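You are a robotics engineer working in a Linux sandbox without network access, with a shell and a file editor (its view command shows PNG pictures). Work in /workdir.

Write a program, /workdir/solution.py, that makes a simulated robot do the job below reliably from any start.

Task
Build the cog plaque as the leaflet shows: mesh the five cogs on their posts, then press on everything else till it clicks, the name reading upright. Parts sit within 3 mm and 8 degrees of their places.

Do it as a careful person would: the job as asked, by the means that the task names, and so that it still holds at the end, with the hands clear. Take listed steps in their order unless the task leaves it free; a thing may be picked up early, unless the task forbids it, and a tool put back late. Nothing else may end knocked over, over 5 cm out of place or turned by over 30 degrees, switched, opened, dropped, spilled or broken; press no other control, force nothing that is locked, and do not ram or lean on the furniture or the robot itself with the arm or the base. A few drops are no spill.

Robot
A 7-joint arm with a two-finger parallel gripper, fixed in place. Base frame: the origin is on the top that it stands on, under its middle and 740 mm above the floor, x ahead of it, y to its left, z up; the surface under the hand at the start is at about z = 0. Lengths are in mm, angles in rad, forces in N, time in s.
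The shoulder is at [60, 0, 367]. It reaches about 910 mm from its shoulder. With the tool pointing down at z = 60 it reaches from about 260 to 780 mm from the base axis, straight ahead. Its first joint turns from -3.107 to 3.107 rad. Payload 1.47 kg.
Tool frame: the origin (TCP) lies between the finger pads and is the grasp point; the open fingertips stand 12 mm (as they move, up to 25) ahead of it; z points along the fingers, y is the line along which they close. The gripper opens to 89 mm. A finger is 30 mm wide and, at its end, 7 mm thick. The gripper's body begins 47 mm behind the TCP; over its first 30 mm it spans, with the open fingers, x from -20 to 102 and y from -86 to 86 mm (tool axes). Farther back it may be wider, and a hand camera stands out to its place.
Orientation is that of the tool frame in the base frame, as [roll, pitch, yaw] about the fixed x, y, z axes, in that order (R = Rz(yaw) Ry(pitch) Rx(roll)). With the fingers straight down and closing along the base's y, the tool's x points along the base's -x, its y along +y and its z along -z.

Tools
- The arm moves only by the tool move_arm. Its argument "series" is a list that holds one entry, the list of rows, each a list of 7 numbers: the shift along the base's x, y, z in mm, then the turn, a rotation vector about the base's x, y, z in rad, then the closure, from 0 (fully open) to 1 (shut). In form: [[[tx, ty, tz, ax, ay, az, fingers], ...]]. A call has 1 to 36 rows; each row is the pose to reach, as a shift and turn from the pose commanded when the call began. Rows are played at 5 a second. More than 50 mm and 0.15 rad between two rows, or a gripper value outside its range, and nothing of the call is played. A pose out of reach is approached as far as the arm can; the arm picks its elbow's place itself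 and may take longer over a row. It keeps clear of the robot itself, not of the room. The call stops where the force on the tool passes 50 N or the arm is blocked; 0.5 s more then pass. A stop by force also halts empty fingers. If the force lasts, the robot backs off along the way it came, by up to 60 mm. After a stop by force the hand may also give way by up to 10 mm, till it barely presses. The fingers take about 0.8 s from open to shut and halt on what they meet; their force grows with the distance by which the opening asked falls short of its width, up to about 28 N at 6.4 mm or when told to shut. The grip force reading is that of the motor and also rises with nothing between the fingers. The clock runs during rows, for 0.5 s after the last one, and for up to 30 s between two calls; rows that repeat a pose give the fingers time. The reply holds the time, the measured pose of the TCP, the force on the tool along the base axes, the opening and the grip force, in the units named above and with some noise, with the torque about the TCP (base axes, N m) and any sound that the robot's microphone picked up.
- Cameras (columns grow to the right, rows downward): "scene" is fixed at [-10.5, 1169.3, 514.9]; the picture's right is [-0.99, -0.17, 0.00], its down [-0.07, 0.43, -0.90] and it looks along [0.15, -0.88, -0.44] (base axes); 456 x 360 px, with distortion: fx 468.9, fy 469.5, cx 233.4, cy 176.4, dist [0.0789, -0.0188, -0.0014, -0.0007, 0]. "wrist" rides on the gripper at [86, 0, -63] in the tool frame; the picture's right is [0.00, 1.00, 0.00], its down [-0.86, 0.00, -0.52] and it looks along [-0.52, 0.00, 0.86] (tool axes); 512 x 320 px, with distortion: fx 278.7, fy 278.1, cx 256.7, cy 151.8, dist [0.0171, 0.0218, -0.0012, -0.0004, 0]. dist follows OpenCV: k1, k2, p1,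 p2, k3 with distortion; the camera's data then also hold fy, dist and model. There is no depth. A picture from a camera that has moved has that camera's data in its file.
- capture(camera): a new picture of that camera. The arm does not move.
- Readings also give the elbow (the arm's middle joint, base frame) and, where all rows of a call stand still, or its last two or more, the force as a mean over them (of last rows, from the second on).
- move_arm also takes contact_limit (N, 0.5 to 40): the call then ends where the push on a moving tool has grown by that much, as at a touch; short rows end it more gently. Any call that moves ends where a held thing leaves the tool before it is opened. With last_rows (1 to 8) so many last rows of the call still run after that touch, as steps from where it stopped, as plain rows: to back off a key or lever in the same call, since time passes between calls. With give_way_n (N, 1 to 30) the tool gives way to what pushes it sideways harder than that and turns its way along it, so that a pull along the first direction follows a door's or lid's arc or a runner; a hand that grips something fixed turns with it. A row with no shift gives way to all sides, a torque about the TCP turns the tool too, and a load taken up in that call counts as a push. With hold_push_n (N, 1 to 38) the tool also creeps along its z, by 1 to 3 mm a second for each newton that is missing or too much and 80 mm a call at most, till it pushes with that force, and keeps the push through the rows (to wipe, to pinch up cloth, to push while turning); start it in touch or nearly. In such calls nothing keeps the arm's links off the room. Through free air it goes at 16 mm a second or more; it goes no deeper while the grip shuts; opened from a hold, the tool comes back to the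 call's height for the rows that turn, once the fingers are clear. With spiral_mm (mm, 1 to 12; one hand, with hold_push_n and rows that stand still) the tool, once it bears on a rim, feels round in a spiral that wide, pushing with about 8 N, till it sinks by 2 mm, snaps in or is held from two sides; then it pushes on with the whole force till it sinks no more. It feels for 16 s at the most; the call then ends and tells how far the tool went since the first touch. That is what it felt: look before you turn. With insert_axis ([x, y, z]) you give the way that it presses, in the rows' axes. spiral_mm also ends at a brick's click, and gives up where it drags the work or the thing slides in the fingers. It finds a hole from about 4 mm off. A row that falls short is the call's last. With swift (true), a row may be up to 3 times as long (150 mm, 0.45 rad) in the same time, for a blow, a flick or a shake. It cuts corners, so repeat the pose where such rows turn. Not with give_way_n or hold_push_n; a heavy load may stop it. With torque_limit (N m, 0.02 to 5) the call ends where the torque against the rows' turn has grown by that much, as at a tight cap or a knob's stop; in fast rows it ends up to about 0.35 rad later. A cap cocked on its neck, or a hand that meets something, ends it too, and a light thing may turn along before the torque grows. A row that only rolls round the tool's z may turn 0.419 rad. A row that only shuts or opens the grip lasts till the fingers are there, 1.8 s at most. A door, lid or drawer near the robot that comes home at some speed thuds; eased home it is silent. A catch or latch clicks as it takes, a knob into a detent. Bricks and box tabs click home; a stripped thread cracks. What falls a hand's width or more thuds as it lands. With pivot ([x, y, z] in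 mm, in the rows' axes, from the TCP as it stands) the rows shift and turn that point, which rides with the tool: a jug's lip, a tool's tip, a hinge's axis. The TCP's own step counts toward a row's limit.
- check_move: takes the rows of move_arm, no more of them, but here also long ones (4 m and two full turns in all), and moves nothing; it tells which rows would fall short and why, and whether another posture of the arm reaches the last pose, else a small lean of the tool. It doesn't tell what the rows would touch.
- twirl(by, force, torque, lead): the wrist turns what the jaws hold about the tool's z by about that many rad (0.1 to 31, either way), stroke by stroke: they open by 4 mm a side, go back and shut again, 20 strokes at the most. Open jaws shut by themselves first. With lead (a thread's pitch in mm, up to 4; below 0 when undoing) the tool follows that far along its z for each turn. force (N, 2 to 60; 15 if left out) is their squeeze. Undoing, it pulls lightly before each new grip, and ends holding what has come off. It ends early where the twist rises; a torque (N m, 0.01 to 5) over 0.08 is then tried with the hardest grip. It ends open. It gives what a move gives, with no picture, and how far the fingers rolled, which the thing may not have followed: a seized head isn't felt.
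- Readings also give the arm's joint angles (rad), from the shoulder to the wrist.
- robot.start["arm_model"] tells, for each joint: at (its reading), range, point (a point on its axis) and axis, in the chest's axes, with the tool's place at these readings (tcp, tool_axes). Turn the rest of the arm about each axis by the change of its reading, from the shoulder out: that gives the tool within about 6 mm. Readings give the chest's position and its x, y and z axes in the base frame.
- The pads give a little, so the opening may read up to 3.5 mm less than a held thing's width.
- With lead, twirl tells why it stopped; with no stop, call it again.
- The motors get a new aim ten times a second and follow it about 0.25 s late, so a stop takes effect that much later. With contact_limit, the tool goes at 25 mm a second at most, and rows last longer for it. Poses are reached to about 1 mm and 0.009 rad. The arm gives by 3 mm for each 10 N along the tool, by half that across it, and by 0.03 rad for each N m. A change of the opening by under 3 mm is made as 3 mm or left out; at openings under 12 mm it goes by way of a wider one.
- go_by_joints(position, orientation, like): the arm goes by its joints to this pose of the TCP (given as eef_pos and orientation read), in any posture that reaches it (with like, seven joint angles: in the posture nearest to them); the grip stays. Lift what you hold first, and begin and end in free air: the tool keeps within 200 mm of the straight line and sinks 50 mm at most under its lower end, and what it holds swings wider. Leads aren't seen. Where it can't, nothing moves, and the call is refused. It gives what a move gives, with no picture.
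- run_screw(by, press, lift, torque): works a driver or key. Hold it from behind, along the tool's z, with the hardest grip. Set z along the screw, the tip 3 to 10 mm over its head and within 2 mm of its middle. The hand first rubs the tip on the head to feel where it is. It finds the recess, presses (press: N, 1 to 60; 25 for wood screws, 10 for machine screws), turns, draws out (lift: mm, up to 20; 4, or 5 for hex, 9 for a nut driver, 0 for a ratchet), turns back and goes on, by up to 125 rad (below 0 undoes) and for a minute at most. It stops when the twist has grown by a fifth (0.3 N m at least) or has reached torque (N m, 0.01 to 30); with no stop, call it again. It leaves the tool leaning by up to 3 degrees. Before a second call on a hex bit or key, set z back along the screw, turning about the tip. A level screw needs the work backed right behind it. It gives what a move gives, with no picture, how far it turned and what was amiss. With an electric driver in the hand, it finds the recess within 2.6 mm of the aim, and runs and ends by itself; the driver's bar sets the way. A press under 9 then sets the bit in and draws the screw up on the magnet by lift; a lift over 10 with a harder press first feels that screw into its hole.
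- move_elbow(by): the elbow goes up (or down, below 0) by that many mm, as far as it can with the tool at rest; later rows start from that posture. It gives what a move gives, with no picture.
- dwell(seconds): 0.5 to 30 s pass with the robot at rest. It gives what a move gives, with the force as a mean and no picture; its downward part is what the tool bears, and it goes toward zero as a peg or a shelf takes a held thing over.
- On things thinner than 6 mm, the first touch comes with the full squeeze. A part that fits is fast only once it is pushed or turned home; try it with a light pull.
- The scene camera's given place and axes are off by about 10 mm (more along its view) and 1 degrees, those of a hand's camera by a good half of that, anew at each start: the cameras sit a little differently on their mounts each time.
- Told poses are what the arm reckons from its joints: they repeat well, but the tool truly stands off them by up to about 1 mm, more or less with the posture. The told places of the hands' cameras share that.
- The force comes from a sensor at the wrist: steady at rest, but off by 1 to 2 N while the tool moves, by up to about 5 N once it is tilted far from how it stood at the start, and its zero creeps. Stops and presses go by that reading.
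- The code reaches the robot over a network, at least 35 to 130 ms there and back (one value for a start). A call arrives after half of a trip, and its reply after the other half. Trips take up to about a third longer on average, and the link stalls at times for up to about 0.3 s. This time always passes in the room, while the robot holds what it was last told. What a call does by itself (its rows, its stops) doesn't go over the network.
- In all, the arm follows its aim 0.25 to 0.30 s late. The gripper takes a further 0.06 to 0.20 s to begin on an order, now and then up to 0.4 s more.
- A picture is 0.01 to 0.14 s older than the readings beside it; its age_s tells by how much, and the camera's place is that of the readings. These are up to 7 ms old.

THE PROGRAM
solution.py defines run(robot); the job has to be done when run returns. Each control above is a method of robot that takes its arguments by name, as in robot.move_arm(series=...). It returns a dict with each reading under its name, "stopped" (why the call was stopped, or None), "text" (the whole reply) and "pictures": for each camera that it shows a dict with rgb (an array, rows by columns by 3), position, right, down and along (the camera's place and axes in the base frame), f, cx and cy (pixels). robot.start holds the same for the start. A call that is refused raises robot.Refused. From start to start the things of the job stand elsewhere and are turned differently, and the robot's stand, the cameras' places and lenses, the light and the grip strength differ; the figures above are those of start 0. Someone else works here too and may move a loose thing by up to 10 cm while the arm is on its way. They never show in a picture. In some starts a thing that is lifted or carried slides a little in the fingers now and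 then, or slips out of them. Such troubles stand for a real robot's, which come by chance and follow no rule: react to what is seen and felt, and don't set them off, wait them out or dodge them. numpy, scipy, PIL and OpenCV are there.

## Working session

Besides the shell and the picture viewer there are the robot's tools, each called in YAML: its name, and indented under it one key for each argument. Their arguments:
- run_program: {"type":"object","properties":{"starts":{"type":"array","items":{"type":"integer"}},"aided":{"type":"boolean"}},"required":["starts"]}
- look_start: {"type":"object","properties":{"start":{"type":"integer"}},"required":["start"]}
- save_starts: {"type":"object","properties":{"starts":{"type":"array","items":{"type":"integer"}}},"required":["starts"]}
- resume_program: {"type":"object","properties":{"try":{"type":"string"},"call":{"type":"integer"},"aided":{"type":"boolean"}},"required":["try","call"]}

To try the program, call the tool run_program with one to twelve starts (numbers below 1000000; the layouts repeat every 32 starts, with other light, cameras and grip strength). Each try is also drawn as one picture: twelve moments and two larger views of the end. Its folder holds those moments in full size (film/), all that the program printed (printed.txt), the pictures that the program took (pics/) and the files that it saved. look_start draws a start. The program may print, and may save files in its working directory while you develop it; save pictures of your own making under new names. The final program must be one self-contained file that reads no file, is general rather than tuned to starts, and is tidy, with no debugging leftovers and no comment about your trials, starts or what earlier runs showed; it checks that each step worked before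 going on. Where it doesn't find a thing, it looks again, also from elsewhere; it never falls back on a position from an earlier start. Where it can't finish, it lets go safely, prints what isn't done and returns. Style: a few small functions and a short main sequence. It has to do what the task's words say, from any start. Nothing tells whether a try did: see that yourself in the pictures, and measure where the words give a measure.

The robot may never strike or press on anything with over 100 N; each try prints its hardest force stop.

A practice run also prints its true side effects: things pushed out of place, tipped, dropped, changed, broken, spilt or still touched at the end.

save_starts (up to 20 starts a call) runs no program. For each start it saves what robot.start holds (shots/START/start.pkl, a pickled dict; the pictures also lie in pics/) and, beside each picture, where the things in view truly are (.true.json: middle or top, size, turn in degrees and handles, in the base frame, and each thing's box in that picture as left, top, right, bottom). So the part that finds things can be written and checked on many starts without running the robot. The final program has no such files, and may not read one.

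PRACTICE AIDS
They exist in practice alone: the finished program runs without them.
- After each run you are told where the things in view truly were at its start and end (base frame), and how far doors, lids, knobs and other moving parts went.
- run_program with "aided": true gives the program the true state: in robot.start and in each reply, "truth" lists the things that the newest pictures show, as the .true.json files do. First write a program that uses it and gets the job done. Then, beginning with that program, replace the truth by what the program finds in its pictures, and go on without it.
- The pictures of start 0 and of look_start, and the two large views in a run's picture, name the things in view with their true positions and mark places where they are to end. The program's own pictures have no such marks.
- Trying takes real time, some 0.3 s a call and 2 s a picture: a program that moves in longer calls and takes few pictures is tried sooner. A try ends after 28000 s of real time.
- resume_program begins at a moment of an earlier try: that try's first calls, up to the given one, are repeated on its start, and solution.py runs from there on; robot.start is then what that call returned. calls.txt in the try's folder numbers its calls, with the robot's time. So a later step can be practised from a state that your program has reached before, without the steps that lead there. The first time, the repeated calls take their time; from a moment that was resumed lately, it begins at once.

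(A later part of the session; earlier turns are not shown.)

```bash
cd /workdir && sed -n 1150,1500p solution.py
```

```text
def bore(kind, shots, T):
    """How much the picture that best faces a part's foot speaks for a dark bore in a smooth rim there, or against it."""
    shot = max(shots, key=lambda shot: unit(T[:3, 3] - shot.eye) @ T[:3, 2])
    offsets = np.arange(-2, 2.1, 0.5)
    rings = rays(YAWS, np.r_[0.5, 1, 1.5, kind.slices[0][0] * np.array([0.54, 0.62, 0.7])], 0)
    middle, rim = np.split(np.array([face([shot], T, rings + [x, y, 0])[0] for x, y in product(offsets, offsets)]), 2, axis=2)
    contrast = np.percentile(rim.max(2), 10, axis=1) - middle.mean((1, 2))
    rough = np.median(abs(np.diff(rim, axis=1)), axis=(1, 2)) * (kind is CAP)
    return np.nan_to_num((contrast - 7 * rough).max() - 0.1) * (unit(T[:3, 3] - shot.eye) @ T[:3, 2] > 0.3)


def foot_first(kind, shots, T):
    """The pose of the knob or of a cap, turned end for end if its outline and its bore say so."""
    middle = pose(kind.shape.middle)
    ends = [refine(kind, shots, end, [3, 3, 3, 0.15, 0.15, 0.2], 2) for end in (T, T @ middle @ pose(turn=X * np.pi) @ inv(middle))]
    return max(ends, key=lambda end: bore(kind, shots, end) + 1.4 * agreement(kind, shots, end))


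def oriented(kind, shots, T):
    """A part's pose, turned to its print or its peg."""
    read = {DIAL: long_hand, NAME: underline, BRASS: crank_peg}.get(kind)
    return T if read is None else T @ pose(turn=Z * read(shots, T))


def bedded(kind, shots, T, floor):
    """A part's pose, fitted anew to the way of resting on the floor that suits the pictures; as it is, if none does."""
    middle, tilt = apply(T, kind.shape.middle), tilt_of(T)
    fits = [(agreement(kind, shots, T) - 0.13, T)]
    for rest in (rest for rest in rad(kind.rests) if abs(rest - tilt) < rad(38)):
        level = laid(kind, pose(middle, unit(np.cross(Z, T[:3, 2])) * (rest - tilt)) @ pose(-middle) @ T, floor)
        for guess in [level] + leanings(kind, level, floor):
            slack = 0.001 if np.allclose(guess[:3, 2], level[:3, 2]) else 0.03
            fit = refine(kind, shots, guess, [3, 3, 0.1 + 20 * slack, slack, slack, 0.2], 2.5)
            fits.append((agreement(kind, shots, fit) - slack, fit))
    return max(fits, key=lambda both: both[0])[1]


def top_view(cell, spot):
    return cell.look(spot, 175, np.arctan2(spot[1], spot[0] - 60), rad(12))


def side_views(cell, spot, swing=1.2):
    """Slanting pictures of a spot, from one side of where the hand is and then from the other."""
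    yaw, turn = yaw_of(cell.arm.pose), np.copysign(swing, cell.arm.joints[6])
    return (cell.look(spot, 160, yaw + side, rad(42)) for side in (turn, -turn))


def spot_again(cell, part, shot):
    """The best sighting in a picture of a part that was last seen about there; None if there is none."""
    kind = part.kind
    score, T = recognise(kind, [shot], part.middle, cell.floor(), [part.pose])
    found = [(score, Part(kind, T))] if score > 0.75 * kind.least else []
    if score < kind.least + 0.1:
        found += search(cell, shot, kind, part.middle, 130)
    found = [(score - np.linalg.norm(seen.middle - part.middle) / 150, seen) for score, seen in found
             if not any(other.covers(seen.middle, 4) for other in cell.loose)]
    return max(found, key=lambda both: both[0])[1] if found else None


def examine(cell, part):
    """Measure a loose part from three sides, other ones after a setback. If it is not about there, forget it and return False."""
    kind, shots = part.kind, [top_view(cell, part.middle)]
    cell.loose.remove(part)
    seen = spot_again(cell, part, shots[0])
    if seen is None:
        return False
    shots += side_views(cell, seen.middle, (1.2, 0.6, 2.0)[max(part.setbacks, 0) % 3])
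    T = recognise(kind, shots, seen.middle, cell.floor(), [seen.pose])[1]
    shots = [shot for shot in shots if agreement(kind, [shot], T) > 0.7 * kind.least]
    if len(shots) < 2:
        return False
    if kind in (KNOB, CAP):
        ends = (T[:2, 2], -T[:2, 2]) if kind is KNOB else ()
        T = foot_first(kind, shots + [cell.look(seen.middle, 160, np.arctan2(y, x), rad(45)) for x, y in ends], T)
    T = refine(kind, shots, T, [3, 3, 3, 0.15, 0.15, 0.2], 1.5)
    part.pose = oriented(kind, shots, bedded(kind, shots, T, cell.floor()))
    cell.loose.append(part)
    return True


def locate(cell, kind):
    """A loose part of a kind, freshly measured, or None. One on the plaque comes first, a troublesome or lying one last."""
    def order(part):
        return part.setbacks - part.pose[2, 2] / 3 - 3 * (abs(apply(inv(cell.plaque), part.middle)[:2]) < PLAQUE_HALF).all()

    lost = []
    for looked in range(4):
        if looked == 3:
            cell.loose = []
            survey(cell, OTHER_SPOTS, yaw_of(cell.mat) + 1)
        if looked:
            survey(cell, lost if looked == 1 else SPOTS)
        for part in sorted((part for part in cell.loose if part.kind is kind), key=order):
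            if examine(cell, part):
                return part
            lost.append(apply(inv(cell.mat), part.middle)[:2])
            if order(part) < -1:
                break
    return None


def read_turn(cell, part):
    """Measure how far a fitted part that can spin is turned from the leaflet's picture."""
    kind, T = part.kind, cell.plaque @ part.pose
    shots = [top_view(cell, T[:3, 3]), next(side_views(cell, T[:3, 3]))]
    fits = [refine(kind, shots, T @ pose(turn=Z * turn), [1, 1, 0.5, 0.005, 0.005, 0.2], 2) for turn in (0, -0.1, 0.1)]
    T = oriented(kind, shots, max(fits, key=lambda fit: agreement(kind, shots, fit)))
    part.pose = pose(part.pose[:3, 3], Z * yaw_of(inv(cell.plaque) @ T))
    return yaw_of(part.pose)


def plaque_is_steady(cell, shot):
    """Whether a picture shows some of the plaque's marks, and shows them where they are thought to be."""
    places, pixels = find_marks(shot, cell.plaque, 3)
    points = apply(cell.plaque, places)
    off = np.linalg.norm(shot.project(points) - pixels, axis=1) * [shot.grain(point) for point in points]
    return len(off) >= 2 and np.median(off) < 1.9


def find_plaque_again(cell):
    for turn in rad([90, 0, 180]):
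        shot = cell.look(cell.plaque[:3, 3], 260, yaw_of(cell.plaque) + turn)
        seen = fit_plaque(shot, cell.plaque)
        if seen is None:
            seen = fit_plaque(shot, facing_away(find_plaque(shot, cell.plaque[:3, 3], 300, 2)[0]), (5, 4, 2))
        if seen is not None:
            cell.plaque = shifted(seen, Z * (cell.plaque[2, 3] - seen[2, 3]))
            return
    raise Trouble("the plaque is not seen")


# ---------------------------------------------------------------- planning grips and landings

APPROACH, LIFT, HOVER, DROPS = 35, 35, 14, (0.5, 5, 12)
FLATS = {NAME: rad([0, 180]), BRASS: rad(np.arange(22.5, 360, 45))}    # the turns at which the pads lie flat on a part


@dataclass(eq=False)
class Seat:
    """Where a part belongs: its pose on the plaque, the turns it may have there, and how high above it first touches."""
    kind: Kind
    pose: np.ndarray
    turns: np.ndarray
    rise: float
    left: float = 0.0       # how far above its place the hand may leave it
    lean: float = 0.0       # how far it may lean as it goes in, to keep a level hand off the table


@dataclass(eq=False)
class Grip:
    pose: np.ndarray        # the tool's, in the part's frame
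    width: float
    opening: float
    cost: float
    key: tuple              # the same for grips that differ only by a turn about the part's axis
    firm: bool = True       # whether the pads set the part square


def pad_places(kind, pitch, direct):
    """Poses of the tool on a part at one pitch, with how well the pads hold it, best first."""
    width, low, high = kind.band
    tip, turn = tip_reach(width), hand_pose(Z * (low + high) / 2, 0, pitch)
    places = np.array([turn @ pose([-across, 0, deep - tip]) for across in (0, -5, 5, -9, 9, -12, 12) for deep in np.arange(0, 13, 0.5)])
    line = carried(inv(places), lattice([0], [0], np.linspace(low, high, 8), 0))
    inside = np.minimum(tip - line[..., 2], 15 - abs(line[..., 0]))
    lowest = carried(places, lattice([-15, 15], [0], [tip], 0))[..., 2].min(1)
    cost = -np.clip(inside, 0, 4).mean(1) + 0.02 * abs(line[..., 0].mean(1)) - 0.02 * inside.mean(1)
    good = (inside.max(1) > 2.2) & ((lowest >= kind.free) | (not direct and not kind.teeth))
    order = np.argsort(cost)
    return places[order[good[order]]], cost[order[good[order]]]


def roomy(part, poses, width, blocks):
    """Of some tool poses that differ only by a shift, the first that the open hand can enter: its number, the opening
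    and a cost for lean, lack of room and earlier misses. None if there is none."""
    lean, roll = np.pi - tilt_of(poses[0]), abs(poses[0, 2, 1])
    for spare in (12, 6) if lean < rad(52) and roll < 0.44 else ():
        balls = np.vstack([hand_balls(width + spare), hand_balls(width)[:48]])
        for k in np.flatnonzero(clearance(carried(poses, balls), blocks) > -0.2)[:1]:
            room = clearance(carried([poses[k] @ pose(-Z * back) for back in (3, 8, 20, 40)], balls), blocks)
            if room[1:].min() > 0:
                misses = sum(3 * np.exp(-np.linalg.norm(turn_of(miss @ inv(poses[k]))) / 0.3) for miss in part.misses)
                return k, width + spare, 1.5 * lean + 2 * roll + 0.1 * (12 - spare) - 0.4 * min(room[0], 3) + misses
    return None


def firm_grips(part, blocks, direct):
    """The ways to take a part square across its axis; direct ones leave its foot free."""
    kind, down, tilt = part.kind, -part.pose[2, :3], tilt_of(part.pose)
    turns = FLATS.get(kind, np.arctan2(down[1], down[0]) + YAWS)
    pitches = rad([0, 15, -15, 30, -30, 45, 66, 74, 78, 84]) if direct else np.add.outer([tilt, -tilt], rad([0, 15, -15, 30]))
    blocks = blocks + kind.blocks(part.pose, 1)[:kind is BRASS]
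    for pitch in pitches.ravel():
        places, costs = pad_places(kind, pitch, direct)
        for turn in (pose(turn=Z * angle) for angle in turns if len(places)):
            if found := roomy(part, part.pose @ turn @ places, kind.band[0], blocks):
                k, opening, cost = found
                yield Grip(turn @ places[k], kind.band[0], opening, cost + costs[k], (pitch, costs[k]))


def loose_grips(part, blocks):
    """The ways to take a part from above in any direction, which serve to move it out of a tight spot."""
    points = apply(part.pose, part.kind.shape.skin)
    across, deep = np.array(list(product(np.arange(-12, 13, 1.5), (5.5, 4.5, 3.5, 2.5)))).T
    for turn, tilt, roll in product(rad(np.arange(0, 360, 7.5)), rad([0, 9, -9, 18, -18, -30, 40]), rad([0, 11, -11])):
        T = hand_pose(part.middle, turn, tilt) @ pose(turn=X * roll)
        local = apply(inv(T), points)
        left, right = (local[side > side.max() - 0.7].mean(0) for side in (local[:, 1], -local[:, 1]))
        width, skew = np.ptp(local[:, 1]), np.arccos(min(unit(left - right)[1], 1))
        inside = np.minimum(15 - abs(across) - abs(left - right)[0] / 2, deep - abs(left - right)[2] / 2)
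        costs = 3 * skew + abs(across) / 16 - 0.7 * inside
        if skew < 0.6 and width < FULL_GAP - 12:
            poses = np.array([T @ pose((left + right) / 2 + [across[k], 0, deep[k] - tip_reach(width)]) for k in np.argsort(costs)])
            if found := roomy(part, poses, width, blocks):
                k, opening, cost = found
                yield Grip(inv(part.pose) @ poses[k], width, opening, cost + np.sort(costs)[k], (turn, tilt, roll), False)


def landing(cell, held, gap, ends, above, blocks):
    """Of some end poses for a frame in the hand, the one that the arm reaches best, with the joints above it; or None."""
    tools = np.array(ends) @ inv(held)
    ups = np.array([pose(Z * up) for up in np.linspace(0, above, 5)])[:, None]
    room = clearance(carried(ups @ tools, hand_balls(gap)), blocks).min(0)
    outward = np.arctan2(tools[:, 1, 3], tools[:, 0, 3] - 60)
    cost = -np.minimum(room, 4) + 0.6 * abs(wrap(np.arctan2(tools[:, 1, 0] + tools[:, 1, 2], tools[:, 0, 0] + tools[:, 0, 2]) - outward))
    best = []
    for k in np.argsort(cost):
        joints = cell.posture([ups[-1, 0] @ tools[k], tools[k]], blocks) if room[k] > 0 else None
        if joints is not None:
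            best.append((cost[k] + cell.strain(joints), ends[k], joints))
            if len(best) > 2:
                break
    return min(best, key=lambda option: option[0])[1:] if best else None


def seat_landing(cell, held, seat, but=None):
    fingers = inv(held.pose)[:3, 2]
    lean = pose(turn=unit(np.cross(Z, fingers)) * np.clip(rad(113) - tilt_of(held.pose), 0, seat.lean))
    ends = [cell.plaque @ seat.pose @ pose(Z * seat.left, Z * turn) @ lean for turn in seat.turns]
    return landing(cell, held.pose, held.kind.band[0] + 6, ends, seat.rise - seat.left + HOVER, cell.obstacles(but))


def touch_landing(cell, top, blocks):
    """A pose of the tool with the shut fingertips on a point, with the joints above it."""
    tips = pose(Z * tip_reach(0), Y * np.pi)
    for lean, aside in product(rad([0, 12, -12, 24, -24]), (0, 9, -9)):
        ends = [pose(top - Z * 7, Z * turn) @ pose(turn=Y * lean) @ pose([aside, 0, 7]) for turn in YAWS]
        if found := landing(cell, tips, 0, ends, 35, blocks):
            return found[0] @ inv(tips), found[1]
    raise Trouble("there is no room to press")


def rest_landing(cell, part, grip, drops):
    """A free, flat spot at which a part can be set down: upright if it can be done, else lying, or at least tipped off its head.

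    drops tells from what heights it may be let go, where the fingers would meet the mat first.
    A lying part gets room for the next grip, and a part that is set down again gets another spot.
    """
    kind, blocks, fingers = part.kind, cell.obstacles(but=part), grip.pose[:3, :3] @ [-0.15, 0, 1]
    spots = apply(cell.mat, [[x, y, MAT_TOP] for x in (-300, -260, -220, -190, 190, 220, 260) for y in range(-80, 81, 40)])
    room = clearance(np.c_[spots + Z * 10, np.full(len(spots), kind.shape.size + 15)][:, None], blocks[2:])
    order = np.argsort(abs(np.hypot(spots[:, 0] - 60, spots[:, 1]) - 470) / 20 - room)
    spots = [spots[k] for k in np.roll(order[:5], 2 * min(part.setbacks + 1, 0)) if room[k] > 0]
    stands, lies = kind is not PIN and (grip.firm or fingers[2] < -0.7), max(kind.rests) > 0
    tilts = [tilt for tilt, possible in ((0, stands), (90, lies), (118, tilt_of(part.pose) > rad(140))) if possible]
    for drop, tilt, spot in product(drops, rad(tilts), spots):
        if tilt:
            yaws, roll = np.arctan2(spot[1], spot[0] - 60) + rad(np.arange(-100, 101, 25)), -np.arctan2(fingers[1], fingers[0])
            regrips = [hand_pose(spot + Z * 26 + heading(yaw) * 15, yaw, -0.12) for yaw in yaws]
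            free = clearance(carried(regrips, hand_balls(27)), blocks[2:]) > 6
            ends = [resting(kind, spot, yaw, tilt, blocks[:2]) @ pose(turn=Z * roll) for yaw in yaws[free]]
        else:
            ends = [pose(spot, Z * turn) for turn in YAWS]
        if found := ends and landing(cell, inv(grip.pose), grip.width + 6, [shifted(end, Z * drop) for end in ends], 30, blocks):
            return found
    return None


def choose_grip(cell, part, seat):
    """A grip with which a part can go straight to its seat, or else to a better resting place; the joints before it; which.

    Standing it up is preferred to laying it down. Slim margins and a short drop are a last resort.
    """
    wide = cell.obstacles(but=part)
    slim = [block.slim() for block in wide]
    for grips, blocks, drop in ((firm_grips(part, wide, True), wide, None),
                                (firm_grips(part, wide, False), wide, DROPS[0]), (loose_grips(part, wide), wide, DROPS[0]),
                                (firm_grips(part, slim, False), slim, DROPS[-1]), (loose_grips(part, slim), slim, DROPS[-1])):
        lands, options, direct = {}, [], drop is None
        for grip in sorted(grips, key=lambda grip: grip.cost):
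            T, held = part.pose @ grip.pose, Part(part.kind, inv(grip.pose))
            if options and grip.cost > min(option[0] for option in options) or len(options) > 11:
                break
            key = grip if direct and len(seat.turns) == 1 else grip.key
            joints = cell.posture([T @ pose(-Z * APPROACH), T, shifted(T, Z * LIFT)], blocks) if lands.get(key, True) else None
            if joints is None:
                continue
            if key not in lands:
                lands[key] = seat_landing(cell, held, seat, part) if direct else rest_landing(cell, part, grip, [drop])
            if lands[key]:
                lying = tilt_of(lands[key][0]) * (grip.firm and part.kind is not PIN)
                options.append((grip.cost + 0.5 * cell.strain(joints) + lying, grip, joints, direct))
        if options:
            return min(options, key=lambda option: option[0])[1:]
    raise Trouble(f"the {part.kind.name} cannot be gripped")


# ---------------------------------------------------------------- handling

def holds(arm, grip):
    return abs(arm.gap - grip.width + 0.4) < 2.2 if grip.firm else arm.gap > 8


def squeezed(kind, T, firm):
    """A part's pose in the tool's frame once the pads have centred it and, in a firm grip, set it square."""
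    middle = apply(T, Z * np.mean(kind.band[1:]) if firm else kind.shape.middle)
    turn = np.cross(T[:3, 1] * np.sign(T[1, 1]), Y) if kind is NAME else np.cross(T[:3, 2], unit(T[:3, 2] * [1, 0, 1]))
    return pose(middle * [1, 0, 1], turn * firm) @ pose(-middle) @ T


def grasp(cell, part, grip, joints):
    """Shut the fingers on a part, after a last look that it is still there."""
    arm, kind = cell.arm, part.kind
    arm.fingers(grip.opening + 14)
    cell.travel(part.pose @ grip.pose @ pose(-Z * APPROACH), joints)
    shot = cell.photo()
    seen = refine(kind, [shot], part.pose, [2, 2, 0.2, 0.005, 0.005, 0.05], 3)
    if Outline(kind, shot, part.pose).share > 0.45:
        if agreement(kind, [shot], seen) < 0.7 * kind.least or np.linalg.norm(seen[:3, 3] - part.pose[:3, 3]) > 4:
            raise Trouble(f"the {kind.name} is no longer where it was seen")
        part.pose = seen
    T = part.pose @ grip.pose
    arm.fingers(grip.opening)
    arm.line(T @ pose(-Z * 20))
    arm.line(T @ pose(-Z * 5), step=4, contact_limit=4)
    to_floor = clearance(carried(T, hand_balls(grip.opening)[:28]), cell.floor()) < 1.2
    arm.line(T @ pose(Z * 2.5 * to_floor), step=2, contact_limit=3)
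    around = (inv(T) @ arm.pose)[2, 3] > (-3.5 if to_floor else -2.2)
    if around:
        arm.fingers(0)
    if not (around and holds(arm, grip)):
        part.misses += (T,)
        arm.fingers(grip.opening)
        arm.line(T @ pose(-Z * APPROACH), step=12)
        raise Trouble(f"the fingers did not get round the {kind.name}")


def release(arm):
    """Open the fingers a little and lift them clear."""
```

```bash
cd /workdir && sed -n 1500,1811p solution.py
```

```text
    """Open the fingers a little and lift them clear."""
    arm.fingers(arm.gap + 6.4)
    arm.line(shifted(arm.pose, Z * 45), step=12)


def pick(cell, part, grip, joints):
    arm, kind = cell.arm, part.kind
    grasp(cell, part, grip, joints)
    cell.loose.remove(part)
    cell.held = Part(kind, squeezed(kind, inv(arm.pose) @ part.pose, grip.firm), part.setbacks)
    cell.grip = replace(grip, pose=inv(cell.held.pose))
    lifted = shifted(arm.pose, Z * LIFT)
    covered = clearance(carried(lifted, hand_balls(arm.gap)), [block.slim() for block in cell.screens()]) < 0
    arm.line(arm.pose @ pose(-Z * APPROACH) if covered else lifted, step=12)
    if not holds(arm, grip):
        raise Trouble(f"the {kind.name} has slipped out")


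def check_hold(cell, shot):
    """Measure how the part sits between the fingers. Returns whether it is seen there."""
    arm, kind = cell.arm, cell.held.kind
    if not holds(arm, cell.grip):
        raise Trouble(f"the {kind.name} has slipped out")
    T = arm.pose @ inv(cell.grip.pose)
    across, sight = arm.pose[:3, 1], unit(apply(T, kind.shape.middle) - shot.eye)
    axes = block_diag(*(np.c_[np.cross(across, way), across, way] for way in (sight, T[:3, 2])))
    pads = apply(T, Z * np.mean(kind.band[1:]))
    tips = rad([0, 12, -12, 25, -25] if kind is PIN else [0])
    fits = [refine(kind, [shot], pose(pads, across * tip) @ pose(-pads) @ T, [2, 1.2, 0.1, 0.01, 0.03, 0.06], 3, axes) for tip in tips]
    scores = np.array([agreement(kind, [shot], fit) for fit in fits]) - 0.07 * (tips != 0)
    seen = fits[np.argmax(scores)]
    if scores.max() > 0.55 * kind.least:
        cell.held.pose = inv(arm.pose) @ seen
    return scores.max() > 0.55 * kind.least


def let_go(cell):
    """Leave the held part where it is. Returns the part."""
    part, cell.held = cell.held, None
    part.pose = cell.arm.pose @ part.pose
    cell.loose.append(part)
    release(cell.arm)
    return part


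def set_down(cell):
    """Put the held part on a free spot of the mat."""
    arm = cell.arm
    found = rest_landing(cell, replace(cell.held, pose=arm.pose @ cell.held.pose), cell.grip, (*DROPS, 16))
    if found is None:
        raise Trouble(f"there is no place to set the {cell.held.kind.name} down")
    end, joints = found
    cell.travel(shifted(end, Z * 30) @ inv(cell.held.pose), joints)
    if cell.grip.firm:
        check_hold(cell, cell.photo())
    arm.line(shifted(end, Z * 14) @ inv(cell.held.pose))
    arm.line(shifted(end, -Z * 12) @ inv(cell.held.pose), step=2, contact_limit=3)
    let_go(cell)


def free_hand(cell):
    """Empty the hand after a step that went wrong."""
    arm = cell.arm
    if cell.held and arm.gap > 3:
        with suppress(Trouble):
            set_down(cell)
    if cell.held and arm.gap > 3:
        arm.line(shifted(arm.pose, -Z * arm.pose[2, 3]), step=5, contact_limit=3)
    if cell.held:
        part = let_go(cell)
        part.pose = resting(part.kind, part.middle, 0, 0, cell.floor())


# ---------------------------------------------------------------- fitting parts

def push(cell, force, **options):
    return cell.arm.line(cell.arm.pose, rest=2, hold_push_n=force, insert_axis=[0, 0, -1], **options)


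def off_seat(cell, seat):
    """How far the held part's foot is beside its place, and how far above it."""
    x, y, z = (inv(cell.plaque @ seat.pose) @ cell.arm.pose @ cell.held.pose)[:3, 3]
    return np.hypot(x, y), z


def hover(cell, seat):
    """Bring the held part over its seat, making sure of the hold and of the plaque. Returns the pose to go for."""
    for checked in (False, True):
        found = seat_landing(cell, cell.held, seat)
        if found is None:
            raise Trouble(f"the {seat.kind.name} cannot be brought to its place as it is held")
        end, joints = found
        cell.travel(shifted(end, Z * (seat.rise - seat.left + HOVER)) @ inv(cell.held.pose), joints)
        shot = cell.photo()
        if not check_hold(cell, shot) and cell.held.setbacks < 3:
            raise Trouble(f"the {seat.kind.name} does not sit well in the fingers")
        if checked or plaque_is_steady(cell, shot):
            return end
        find_plaque_again(cell)


def engage(cell, seat):
    """Feel the held part onto its post or into its hole."""
    arm, clicks = cell.arm, cell.arm.clicks
    for width in (3.5, 5):
        mouth = shifted(hover(cell, seat), Z * (seat.rise - seat.left))
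        arm.line(shifted(mouth, Z * 3) @ inv(cell.held.pose), step=4, contact_limit=4)
        if holds(arm, cell.grip):
            push(cell, 5, spiral_mm=width)
        beside, above = off_seat(cell, seat)
        if arm.clicks > clicks or holds(arm, cell.grip) and beside < 4.5 and above < seat.rise - 2.3:
            return
        arm.line(shifted(arm.pose, Z * (seat.rise + HOVER - above)), step=6)
    raise Trouble(f"the {seat.kind.name} does not find its place")


def mesh(cell, seat):
    """Turn a cog that stands on its neighbour's teeth until it drops between them."""
    arm = cell.arm
    for share in (0.25, -0.5, 0.75, -0.35, -0.3, None):
        if off_seat(cell, seat)[1] < 2.5:
            return
        if share:
            foot = (arm.pose @ cell.held.pose)[:3, 3]
            arm.line(pose(foot + Z * 2.5, Z * share * 2 * np.pi / seat.kind.teeth) @ pose(-foot) @ arm.pose)
            push(cell, 4, spiral_mm=1)
    arm.line(shifted(arm.pose, Z * (seat.rise + 5)), step=6)
    raise Trouble(f"the {seat.kind.name} does not mesh")


def seen_in_seat(cell, seat, part, least, rises=(0,)):
    """The pose in which a picture shows a part in its seat; Trouble if it is not there or shows better higher up."""
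    kind, shot, home = seat.kind, cell.photo(), cell.plaque @ seat.pose
    T = home @ pose(Z * seat.left / 2, Z * yaw_of(inv(home) @ part.pose))
    spread = [0.7, 0.7, 0.3, 0.005, 0.005, 0.1] if kind.teeth else [0.7, 0.7, 1.5, 0.05, 0.05, 0.05]
    fits = [refine(kind, [shot], shifted(T, Z * rise), spread, 2.5) for rise in rises]
    scores = [agreement(kind, [shot], fit) for fit in fits]
    if scores[0] < max(least * kind.least, max(scores) - 0.1):
        raise Trouble(f"the {kind.name} does not stand in its place")
    return fits[0]


def push_till_click(cell, forces, clicks, **options):
    """Push ever harder until a further click is heard, then ease off."""
    for force in forces:
        if cell.arm.clicks <= clicks:
            push(cell, force, **options)
    cell.arm.line(shifted(cell.arm.pose, Z * max(0.3 * cell.arm.force[2], 0)))


def press(cell, seat, part, clicks):
    """Press a part that stands in its seat home with the shut fingertips, which give way sideways so that the push is straight."""
    arm, kind = cell.arm, seat.kind
    T, joints = touch_landing(cell, apply(cell.plaque @ seat.pose, Z * kind.shape.levels[-1]), cell.obstacles(but=part))
    arm.fingers(0)
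    cell.travel(shifted(T, Z * 35), joints)
    seen_in_seat(cell, seat, part, 0.8)
    arm.line(shifted(T, Z * 10))
    arm.line(shifted(T, -Z * 4), step=3, contact_limit=3)
    push_till_click(cell, (8, 14, 20, 26, 33), clicks, give_way_n=1)
    arm.line(shifted(arm.pose, Z * 35), step=12)
    if arm.clicks <= clicks:
        raise Trouble(f"the {kind.name} does not click")


def seat_part(cell, seat):
    """Fit the held part. Returns it, with its pose on the plaque."""
    arm, kind, clicks = cell.arm, seat.kind, cell.arm.clicks
    engage(cell, seat)
    if kind.teeth:
        mesh(cell, seat)
    elif kind is not PIN:
        push_till_click(cell, (12, 18), clicks)
    part = let_go(cell)
    if kind.teeth:
        part.pose = seen_in_seat(cell, seat, part, 0.5, (0, 5))
    elif arm.clicks <= clicks:
        press(cell, seat, part, clicks)
    cell.loose.remove(part)
    return Part(kind, pose(seat.pose[:3, 3], Z * yaw_of(inv(cell.plaque) @ part.pose)))


def twist(cell, handle, axis, angle):
    """Take a fitted part and turn it about an upright axis."""
    arm, part, blocks = cell.arm, Part(handle.kind, cell.plaque @ handle.pose), cell.obstacles(but=handle)
    turns = np.array([pose(axis, Z * angle * share) @ pose(-axis) for share in np.linspace(0, 1, 12)])
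    for grip in sorted(firm_grips(part, blocks, True), key=lambda grip: grip.cost):
        T = part.pose @ grip.pose
        if clearance(carried(turns @ T, hand_balls(grip.width + 6)), blocks).min() > 0:
            joints = cell.posture([T @ pose(-Z * APPROACH), T, turns[-1] @ T], blocks)
            if joints is not None:
                grasp(cell, part, grip, joints)
                arm.play(turns @ arm.pose, contact_limit=15)
                return release(arm)
    raise Trouble(f"the {part.kind.name} cannot be gripped")


# ---------------------------------------------------------------- the job

STEPS = ([(kind, kind.post) for kind in COGS] + [(KNOB, BRASS.post)] + [(CAP, kind.post) for kind in COGS]
         + [(PIN, hole) for hole in HOLES] + [(DIAL, DIAL_AT), (NAME, NAME_AT)])
ANY_TURN, NO_TURN = rad(np.arange(0, 360, 10)), np.zeros(1)


def cog_seat(cell, kind):
    """A cog's seat, with its teeth turned to fall between those of the cog before it."""
    if kind is BRASS:
        return Seat(kind, pose([*kind.post, COG_SEAT]), NO_TURN, POST_TOP - COG_SEAT)
    before = cell.fitted[STEPS[COGS.index(kind) - 1]]
    x, y = np.subtract(kind.post, before.kind.post)
    line = np.arctan2(y, x)
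    turn = line + np.pi - (np.pi - before.kind.teeth * (line - yaw_of(before.pose))) / kind.teeth
    return Seat(kind, pose([*kind.post, COG_SEAT], Z * turn), np.arange(kind.teeth) * 2 * np.pi / kind.teeth, POST_TOP - COG_SEAT)


def seat_for(cell, kind, place):
    if kind.teeth:
        return cog_seat(cell, kind)
    if kind is KNOB:
        brass = cell.fitted[BRASS, place]
        read_turn(cell, brass)
        return Seat(kind, brass.pose @ KNOB_ON_BRASS, ANY_TURN, CRANK_TOP - KNOB_ON_BRASS[2, 3], 1)
    if kind is CAP:
        return Seat(kind, pose([*place, CAP_SEAT]), ANY_TURN, POST_TOP - CAP_SEAT)
    if kind is PIN:
        return Seat(kind, pose([*place, -PIN_SHANK]), ANY_TURN, PIN_SHANK, 4, rad(11))
    return Seat(kind, pose([*place, 0]), NO_TURN, PEG_TOP)


def install(cell, kind, place):
    """Fit one part, setting it down and taking it anew where its grip does not serve or something goes wrong."""
    for _ in range(6):
        try:
            seat = seat_for(cell, kind, place)
            part = locate(cell, kind)
            if part is None:
                return print(f"No loose {kind.name} is found.")
            part.setbacks += 1
            grip, joints, direct = choose_grip(cell, part, seat)
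            pick(cell, part, grip, joints)
            if direct:
                cell.fitted[kind, place] = seat_part(cell, seat)
                return None
            cell.held.setbacks -= 2
            set_down(cell)
        except MISHAPS as trouble:
            print(f"Trying again: {trouble}.")
            free_hand(cell)
    return print(f"The {kind.name} is left for later.")


def straighten(cell, kind, place):
    """Turn the crank or the dial, which spin on their posts, until it points as in the leaflet. Returns whether it does."""
    handle, part = cell.fitted[kind, place], cell.fitted[BRASS if kind is KNOB else kind, place]
    for _ in range(8):
        try:
            off = read_turn(cell, part)
            if kind is KNOB:
                handle.pose = part.pose @ KNOB_ON_BRASS
            if abs(off) < rad(3.5):
                return True
            twist(cell, handle, apply(cell.plaque, [*place, 0]), -np.clip(off, -0.8, 0.8))
        except MISHAPS as trouble:
            print(f"Trying again: {trouble}.")
    return False


def shows(shot, kind, T):
    """Whether a picture shows a part at a pose, and the name plate with its name upright."""
    fit = refine(kind, [shot], T, [1, 1, 0.5, 0.005, 0.005, 0.05], 2.5)
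    return agreement(kind, [shot], fit) > 0.6 * kind.least and not (kind is NAME and underline([shot], fit))


def inspect(cell):
    """Look over the plaque from well above it, and count the pressed-on parts that are not in their places as loose again."""
    cell.arm.fingers(FULL_GAP)
    overview = cell.look(cell.plaque[:3, 3], 230, yaw_of(cell.plaque) + np.pi / 2, rad(15))
    for step, part in list(cell.fitted.items()):
        kind, T = part.kind, cell.plaque @ part.pose
        if not (kind.teeth or shows(overview, kind, T) or shows(top_view(cell, T[:3, 3]), kind, T)):
            del cell.fitted[step]
            cell.loose.append(Part(kind, T))


def build(cell):
    """Go through the steps that are still open. Nothing is pressed on before all the cogs are in."""
    for kind, place in [step for step in STEPS if step not in cell.fitted]:
        install(cell, kind, place)
        if kind.teeth and (kind, place) not in cell.fitted:
            return
        if kind is KNOB and (kind, place) in cell.fitted:
            straighten(cell, kind, place)


def run(robot):
    cell = Cell(robot)
    try:
        get_bearings(cell)
        survey(cell)
        for _ in range(4):
            if len(cell.fitted) < len(STEPS):
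                build(cell)
                inspect(cell)
        for kind, place in cell.fitted:
            if kind in (KNOB, DIAL) and not straighten(cell, kind, place):
                print(f"Not done: the {kind.name} does not point as in the leaflet.")
    except MISHAPS as trouble:
        print(f"Stopped: {trouble}.")
        free_hand(cell)
        cell.arm.line(shifted(cell.arm.pose, Z * 60))
    undone = [kind.name for kind, place in STEPS if (kind, place) not in cell.fitted]
    print(f"Not fitted: {', '.join(undone)}." if undone else "All parts are fitted.")
```

```bash
cd /workdir && cat dev/load.py; cat dev/j3.py; cat dev/mkres.py; cat dev/mk.sh; cat dev/none.py; head -5 runs/036_start157/calls.txt; wc -l runs/036_start157/calls.txt; ls runs/036_start157/pics | head; cat dev/sub.py
```

```text
import os
os.environ["OMP_NUM_THREADS"]="1"; os.environ["OPENBLAS_NUM_THREADS"]="1"
import glob,pickle,json,time,sys
def log(*a): print(*a)
def err(*a): return ''
def tilt_deg(T): return round(float(np.degrees(np.arccos(np.clip(T[2,2],-1,1)))))
for _f in sorted(glob.glob('/workdir/src/[0-8]*.py')): exec(compile(open(_f).read(),_f,'exec'))
np.set_printoptions(precision=2, suppress=True, linewidth=170)
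def pkl(f,cam='wrist',mount=np.eye(4)): return Shot(pickle.load(open(f,'rb'))['pictures'][cam],mount)
def png(f,mount=np.eye(4)):
    d=json.load(open(f[:-4]+'.json')); d['rgb']=cv2.imread(f)[:,:,::-1]; return Shot(d,mount)
def save(f,im): cv2.imwrite('/workdir/pics/'+f,np.clip(im,0,255).astype(np.uint8)[...,::-1] if im.ndim==3 else np.clip(im,0,255).astype(np.uint8))
def tile(ims,cols):
    h=max(i.shape[0] for i in ims); w=max(i.shape[1] for i in ims)
    ims=[cv2.copyMakeBorder(np.clip(i,0,255).astype(np.uint8),0,h-i.shape[0],0,w-i.shape[1],0) for i in ims]
    while len(ims)%cols: ims.append(np.zeros_like(ims[0]))
    return np.vstack([np.hstack(ims[i:i+cols]) for i in range(0,len(ims),cols)])
def v6(T): return np.r_[T[:3,3],np.degrees(turn_of(T))]
def tool_of(rep): 
    T=np.eye(4); T[:3,:3]=Rotation.from_euler('xyz',rep['orientation']).as_matrix(); T[:3,3]=rep['eef_pos']; return T
def gridded(im,half,step,every=5,lab=10):
    im=np.ascontiguousarray(np.clip(im[::-1],0,255).astype(np.uint8)); h,w=im.shape[:2]
    for x in range(-int(half[0]//every)*every,int(half[0])+1,every):
        for y in range(-int(half[1]//every)*every,int(half[1])+1,every):
            u,v=int(round(w//2+x/step)),int(round(h//2-y/step)); cv2.circle(im,(u,v),1 if x and y else 2,(0,255,0),-1)
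            if x%lab==0 and y==0: cv2.putText(im,str(x),(u-8,10),0,.35,(255,255,0))
            if y%lab==0 and x==0: cv2.putText(im,str(y),(0,v+3),0,.35,(255,255,0))
    return im
def pk(f):
    d,T,g=pickle.load(open(f,'rb')); s=Shot.__new__(Shot); s.__dict__.update(d); s.tool=T; s.gap=g; return s
def pk(f):
    d,T,g=pickle.load(open(f,'rb')); s=Shot.__new__(Shot); s.__dict__.update(d); s.tool=T; s.gap=g
    s.rgb=(s.rgb*d.get('white',1)).astype(np.float32); s.name=f; return s
_pk=pk
def pk(f,mount=None):
    s=_pk(f); s.layers={}; s.n=int(f[-6:-3])
    if mount is not None: s.remount(mount)
    return s
def kind_of(name):
    for k in KINDS:
        if k.name in name: return k
def overlay(s,kind,T,zoom=3,size=200,txt=''):
    u,v=s.project(apply(T,kind.shape.middle)); z=zoom
    M=np.float32([[z,0,size/2-z*u],[0,z,size/2-z*v]]); im=np.clip(cv2.warpAffine(s.rgb,M,(size,size),flags=cv2.INTER_CUBIC),0,255).astype(np.uint8)
    p,a,st,_=kind.shape.edges(apply(inv(T),s.eye),1.0); px=(s.project(apply(T,p))-[u,v])*z+size/2
    for (x,y),k in zip(px,st):
        if 0<=x<size-1 and 0<=y<size-1: im[int(round(y)),int(round(x))]=(0,255,0) if k else (255,255,0)
    cv2.putText(im,txt,(2,10),0,.38,(255,255,255)); return im
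def facing(s,c,half,step,every=2):
    d=unit(s.eye-c); x=unit(np.cross(Z,d)); T=np.eye(4); T[:3,:3]=np.c_[x,np.cross(d,x),d]; T[:3,3]=c
    print('elev',np.degrees(np.arcsin(d[2])),'cos',np.hypot(*d[:2])); return gridded(s.flatten(T,half,step)[0],half,step,every,10)
def upright(s,c,half,step,every=2):
    d=unit((s.eye-c)*[1,1,0]); x=unit(np.cross(Z,d)); T=np.eye(4); T[:3,:3]=np.c_[x,Z,d]; T[:3,3]=c
    return gridded(s.flatten(T,half,step)[0],half,step,every,10)
class _R: pass
def cell_at(run,n):
    s=pk(f'/workdir/runs/{run}/p{n:03d}.pk'); r=_R(); r.start=pickle.load(open(f'/workdir/shots/{int(run.split("start")[1])%32}/start.pkl','rb')); r.start.setdefault('stopped',None); r.start.setdefault('text','')
    c=Cell(r); c.plaque,c.mat,c.sheet=s.plaque,s.mat,s.sheet; dec=lambda e:Part(kind_of(e[0]),e[1],e[2])
    c.loose=[dec(e) for e in s.loose]; c.fitted={STEPS[i]:dec(e) for i,e in enumerate(s.fitted)}; c.held=s.held and dec(s.held)
    c.arm.joints,c.arm.pose,c.arm.gap=s.joints,s.tool,s.gap; return c,s
def show_route(c,goal):
    start=c.arm.joints; ch=c.arm.chain; print('start',start,ch.forward(start)[0][0][:3,3])
    for stop in c.route(goal):
        count=int(abs(stop-start)[:6].max()/1.3)+1
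        for q in np.linspace(start,stop,count+1)[1:]: print('   ',q,ch.forward(q)[0][0][:3,3],ch.forward(q)[0][0][:3,2])
        start=stop
import os
DATA=[os.path.basename(os.path.dirname(f)) for f in sorted(glob.glob('/workdir/runs/02[0-3]*/data.pk'))]
def data(run): return pickle.load(open(f'/workdir/runs/{run}/data.pk','rb'))
def shot_of(run,n):
    s=pk(f'/workdir/runs/{run}/p{n:03d}.pk'); s.told[:3,3]=apply(s.tool,CAMERA[:3,3]); return s
def pmap(f,items):
    import multiprocessing as mp
    cv2.setNumThreads(1)
    with mp.Pool(2) as p: return p.map(f,items,1)
CAL=pickle.load(open('/workdir/dev/cal.pk','rb'))
RUNS=[r for r in DATA if data(r).get('survey')]
def layout(run): return int(run.split('start')[1])%32
def truths(run):
    import truth as tr
    out=[t for t in data(run)['truth'] if kind_of(t['name']) and 'leaflet' not in t['name']]
    for t in tr.things(layout(run)):
        k=kind_of(t['name'])
        if k and sum(u['name']==t['name'] for u in out)<k.count and not any(u['name']==t['name'] and np.linalg.norm(np.subtract(u['centre'],t['centre']))<12 for u in out): out.append(t)
    return out
def data_cell(run):
    c,_=cell_at(run,data(run)['survey'][0]); c.arm.mount=CAL[run][0]; c.lay_out(CAL[run][1]); return c
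def data_shot(c,run,n):
    s=shot_of(run,n); s.remount(c.arm.mount); s.hidden[:]=0; hide(s,finger_hulls(s.tool,s.gap)); hide(s,[b.skin() for b in c.screens()],3); s.n=n; return s
exec(open('/workdir/dev/load.py').read())
run=sys.argv[1]; p=np.array(eval(sys.argv[2]),float); ims=[]
for f in sorted(glob.glob(f'/workdir/runs/{run}/pics/*_wrist.png'),key=lambda f:int(os.path.basename(f).split('_')[0])):
    n=int(os.path.basename(f).split('_')[0])
    if not int(sys.argv[3])<=n<=int(sys.argv[4]): continue
    s=png(f); px=s.project(p)
    if s.sees(px,8) and 50<(p-s.eye)@s.pose[:3,2]<230:
        z=1.3; im=np.clip(cv2.warpAffine(s.rgb,np.float32([[z,0,80-z*px[0]],[0,z,80-z*px[1]]]),(160,160),flags=cv2.INTER_CUBIC),0,255).astype(np.uint8)
        cv2.putText(im,str(n),(2,12),0,.45,(255,255,0)); ims.append(im)
print(len(ims)); save('a.png',tile(ims[:60],10))
# usage: mkres.py run n 'code'
exec(open('/workdir/dev/load.py').read())
import base64,zlib
run_,n,code=sys.argv[1],int(sys.argv[2]),sys.argv[3]
c,s=cell_at(run_,n); st=c.arm.robot.start
mount=inv(s.told)@s.pose
state=dict(model=st['arm_model'],chest=st['chest position'],plaque=s.plaque.tolist(),mat=s.mat.tolist(),sheet=None if s.sheet is None else s.sheet.tolist(),mount=mount.tolist(),white=s.white.tolist(),closure=s.closure,
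  loose=[(e[0],e[1].tolist(),e[2]) for e in s.loose],fitted=[(e[0],e[1].tolist(),e[2]) for e in s.fitted])
open('/workdir/dev/res.py','w').write(f'''
STATE={json.loads(json.dumps(state,default=lambda a:a.tolist()))!r}
def run(robot):
    robot.start.setdefault("arm_model",STATE["model"]); robot.start.setdefault("chest position",STATE["chest"])
    cell=Cell(robot); A=np.array; kd=lambda n:[k for k in KINDS if k.name==n][0]
    cell.plaque,cell.mat=A(STATE["plaque"]),A(STATE["mat"]); cell.sheet=STATE["sheet"] and A(STATE["sheet"]); cell.arm.mount=A(STATE["mount"]); cell.white=A(STATE["white"],np.float32); cell.arm.closure=STATE["closure"]
    cell.loose=[Part(kd(n),A(T),s) for n,T,s in STATE["loose"]]
    for n,T,s in STATE["fitted"]:
        step=min((st for st in STEPS if st[0] is kd(n)),key=lambda st:np.linalg.norm(A(st[1])-A(T)[:2,3])); cell.fitted[step]=Part(kd(n),A(T))
    {code}
    final_look(cell)
''')
print('t',s.t,len(s.fitted),[(e[0],e[1][:3,3].round(),tilt_deg(e[1])) for e in s.loose])
#!/bin/sh
cd /workdir; cat src/[0-8]*.py dev/devtail.py dev/$1 > solution.py
1 2.0 s move_arm
2 7.5 s go_by_joints
3 8.6 s dwell
4 8.7 s capture
5 11.2 s move_arm
1817 runs/036_start157/calls.txt
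000_scene.json
000_scene.png
000_wrist.json
000_wrist.png
005_wrist.json
005_wrist.png
010_wrist.json
010_wrist.png
017_wrist.json
017_wrist.png
def sub(f,a,b):
    f='/workdir/'+f; s=open(f).read(); assert s.count(a)==1,(f,a,s.count(a)); open(f,'w').write(s.replace(a,b))
def between(f,a,b,new):
    f='/workdir/'+f; s=open(f).read(); i=s.index(a); j=s.index(b,i) if b else len(s); open(f,'w').write(s[:i]+new+s[j:])
```

```bash
cd /workdir && python3 dev/j3.py 036_start157 266,-12,13 0 1400
```

```text
135
```

View /workdir/pics/a.png

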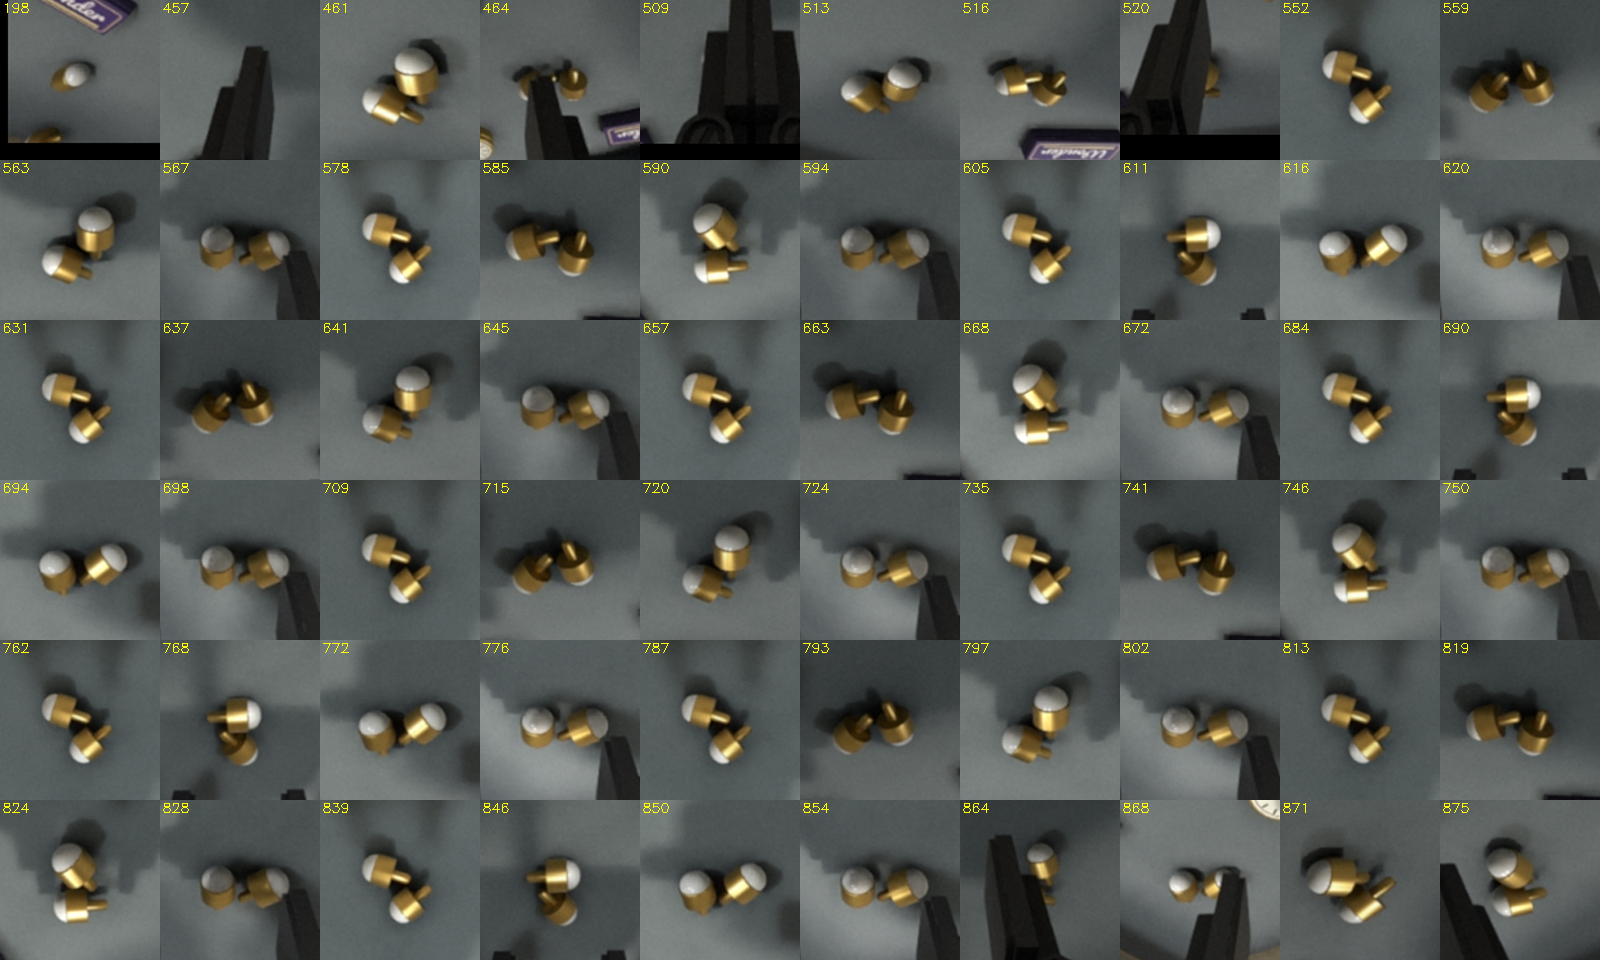

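```bash
cd /workdir && cat dev/devtail.py | head -80; grep -n "log(\|say(" src/*.py | head -60; ls src; grep -n "exam" runs/035_start134/printed.txt | head -5; head -30 runs/035_start134/printed.txt
```

```text
# ---- dev only
np.set_printoptions(precision=1, suppress=True, linewidth=200)
_logf=open('log.txt','w')
def log(*a): print(*a,file=_logf,flush=True)
_print=print
def print(*a,**k):
    _print(*a,**k)
    if not k: log('!!',*a)
def v6(T): return np.r_[T[:3,3],np.degrees(turn_of(T))]
def tilt_deg(T): return round(float(np.degrees(np.arccos(np.clip(T[2,2],-1,1)))))
def say(a,tag=''):
    r=a.reply; extra=[l for l in r['text'].split('\n') if not l.startswith(('t:','eef','orient','contact_f','ft_t','finger_','joint','elbow','chest','mean f'))]
    log(tag,'t',r['t'],a.pose[:3,3],'F',a.force,'gap',a.gap,r['finger_force'],extra or '')
def keep(a,name,cam='wrist'):
    s=a.shot(cam); cv2.imwrite(name+'.png',s.rgb[:,:,::-1].astype(np.uint8)); return s
import pickle
_photo=Cell.photo
def _logged(self,*a):
    s=_photo(self,*a); _logged.n+=1
    d=dict(s.__dict__); d['rgb']=np.round(s.rgb/self.white).astype(np.uint8); d['white']=self.white
    d['plaque']=self.plaque; d['mat']=self.mat; d['sheet']=self.sheet; d['joints']=self.arm.joints; d['t']=self.arm.reply['t']; d['closure']=self.arm.closure
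    enc=lambda p:(p.kind.name,p.pose,p.setbacks)
    d['loose']=[enc(p) for p in self.loose]; d['fitted']=[enc(p) for p in self.fitted.values()]; d['held']=self.held and enc(self.held)
    d['truth']=TRUTH[0]
    pickle.dump((d,self.arm.pose,self.arm.gap),open(f'p{_logged.n:03d}.pk','wb')); s.n=_logged.n; return s
_logged.n=0
Cell.photo=_logged
_read=Arm.read
def _rd(self,reply):
    st=_read(self,reply); self.reply=reply
    odd=[l for l in reply['text'].split('\n') if l.startswith('heard') and 'snap' not in l]
    if odd or st and not any(w in st for w in('it sank','as much as was asked')): log('?? t',reply['t'],self.pose[:3,3],'gap',self.gap,st,odd)
    return st
Arm.read=_rd
def final_look(cell):
    if cell.plaque is not None:
        cell.arm.fingers(80); s=cell.look(cell.plaque[:3,3]+Z*10,215,yaw_of(cell.plaque)+np.pi/2,rad(15)); cv2.imwrite('final.png',np.clip(s.rgb[:,:,::-1],0,255).astype(np.uint8))
        log('final',s.n,cell.arm.reply['t'],'clicks',cell.arm.clicks)
TRUTH=[[]]
class _Spy:
    def __init__(self,robot): self.r=robot
    def __getattr__(self,n): return getattr(self.r,n)
    def capture(self,**k):
        r=self.r.capture(**k); t=r.get('truth') or []; TRUTH[0]=t['things'] if isinstance(t,dict) else t; return r
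_ai=Arm.__init__
def _ainit(self,robot): _ai(self,_Spy(robot))
Arm.__init__=_ainit
def err(kind,T):
    ts=[t for t in TRUTH[0] if kind.name in t['name']]
    if not ts: return ''
    m=apply(T,kind.shape.middle); t=min(ts,key=lambda t:np.linalg.norm(m-t['centre']))
    return f"err {m-t['centre']} tilt {tilt_deg(T)}/{t['tilt']}"+(f" yaw {np.degrees(yaw_of(T)):.0f}/{t['yaw']:.0f}" if kind.teeth or kind in (DIAL,NAME) else '')
src/30_plaque.py:35:    level = np.log(red + 25)
src/30_plaque.py:43:    level = np.log(rgb[..., 0] + 25)
src/30_plaque.py:45:    model = blur(np.log(FACE + 25), 0.6 * step / FACE_STEP)
src/40_room.py:94:            level = np.log(rgb.mean(2) + 25)
src/47_fit.py:10:    level = np.log(blur(rgb, 0.7) + 8)
src/50_arm.py:145:            log("refused", self.joints, joints)
src/72_locate.py:6:    return np.array([np.where(shot.sees(at), np.log(sample(shot.rgb, at).mean(2) + 10), np.nan) for shot, at in zip(shots, pixels)])
src/72_locate.py:59:    log("bore", [(round(float(bore(kind, shots, end)), 2), round(float(agreement(kind, shots, end)), 2)) for end in ends])
src/72_locate.py:79:    log("bedded", [(round(float(score), 2), tilt_deg(fit)) for score, fit in fits])
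src/72_locate.py:114:    log("examine", shots[0].n, np.array([agreement(kind, [shot], T) * 100 for shot in shots]).astype(int), "tilt", tilt_deg(T))
src/72_locate.py:154:    log("crank" if kind is BRASS else "hands", shots[0].n, v6(inv(cell.plaque) @ T), err(kind, T))
src/72_locate.py:164:    log("marks", off)
src/72_locate.py:175:            log("plaque again", v6(inv(cell.plaque) @ seen))
src/80_act.py:23:    log("last look", shot.n, round(agreement(kind, [shot], seen), 2), seen[:3, 3] - part.pose[:3, 3], err(kind, seen))
src/80_act.py:37:    say(arm, f"short {-(inv(T) @ arm.pose)[2, 3]:.1f} shut")
src/80_act.py:77:    log("in hand", shot.n, (scores * 100).astype(int), (seen[:3, 3] - T[:3, 3]) @ axes[:3, :3], np.degrees(turn_of(seen @ inv(T))) @ axes[3:, 3:], err(kind, seen))
src/80_act.py:104:    say(arm, f"set down {(arm.pose @ cell.held.pose)[2, 3] - end[2, 3]:.1f}")
src/80_act.py:158:        say(arm, f"engage beside {beside:.1f} above {above:.1f} {v6(inv(mouth) @ arm.pose @ cell.held.pose)}")
src/80_act.py:175:            say(arm, f"mesh {off_seat(cell, seat)}")
src/80_act.py:187:    log("in seat", shot.n, (np.array(scores) * 100).astype(int), v6(inv(T) @ fits[0]), err(kind, fits[0]))
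src/80_act.py:198:            say(cell.arm, f"push {force}")
src/80_act.py:211:    say(arm, f"touch {arm.pose[2, 3] - T[2, 3]:.1f}")
src/80_act.py:246:                say(arm, f"twisted {np.degrees(angle):.0f}")
src/85_main.py:39:            log("==", kind.name, place, cell.arm.reply["t"])
src/85_main.py:46:            log("at", part.middle, "tilt", tilt_deg(part.pose), "yaw", round(np.degrees(yaw_of(part.pose)), 1), "key", np.degrees(grip.key), inv(grip.pose)[:3, 3], round(grip.width), round(grip.opening), "direct" if direct else "stage" if grip.firm else "loose", err(kind, part.pose))
src/85_main.py:78:    log("shows", shot.n, kind.name, round(agreement(kind, [shot], fit) / kind.least, 2))
src/85_main.py:107:        log("bearings", cell.arm.reply["t"], v6(cell.arm.mount), v6(cell.plaque), cell.sheet is not None)
src/85_main.py:109:        log("survey", cell.arm.reply["t"], len(cell.loose))
10_base.py
20_camera.py
30_plaque.py
40_room.py
45_parts.py
47_fit.py
50_arm.py
60_cell.py
70_find.py
72_locate.py
75_plan.py
80_act.py
85_main.py
Trying again: the crank knob is no longer where it was seen.
All parts are fitted.
```

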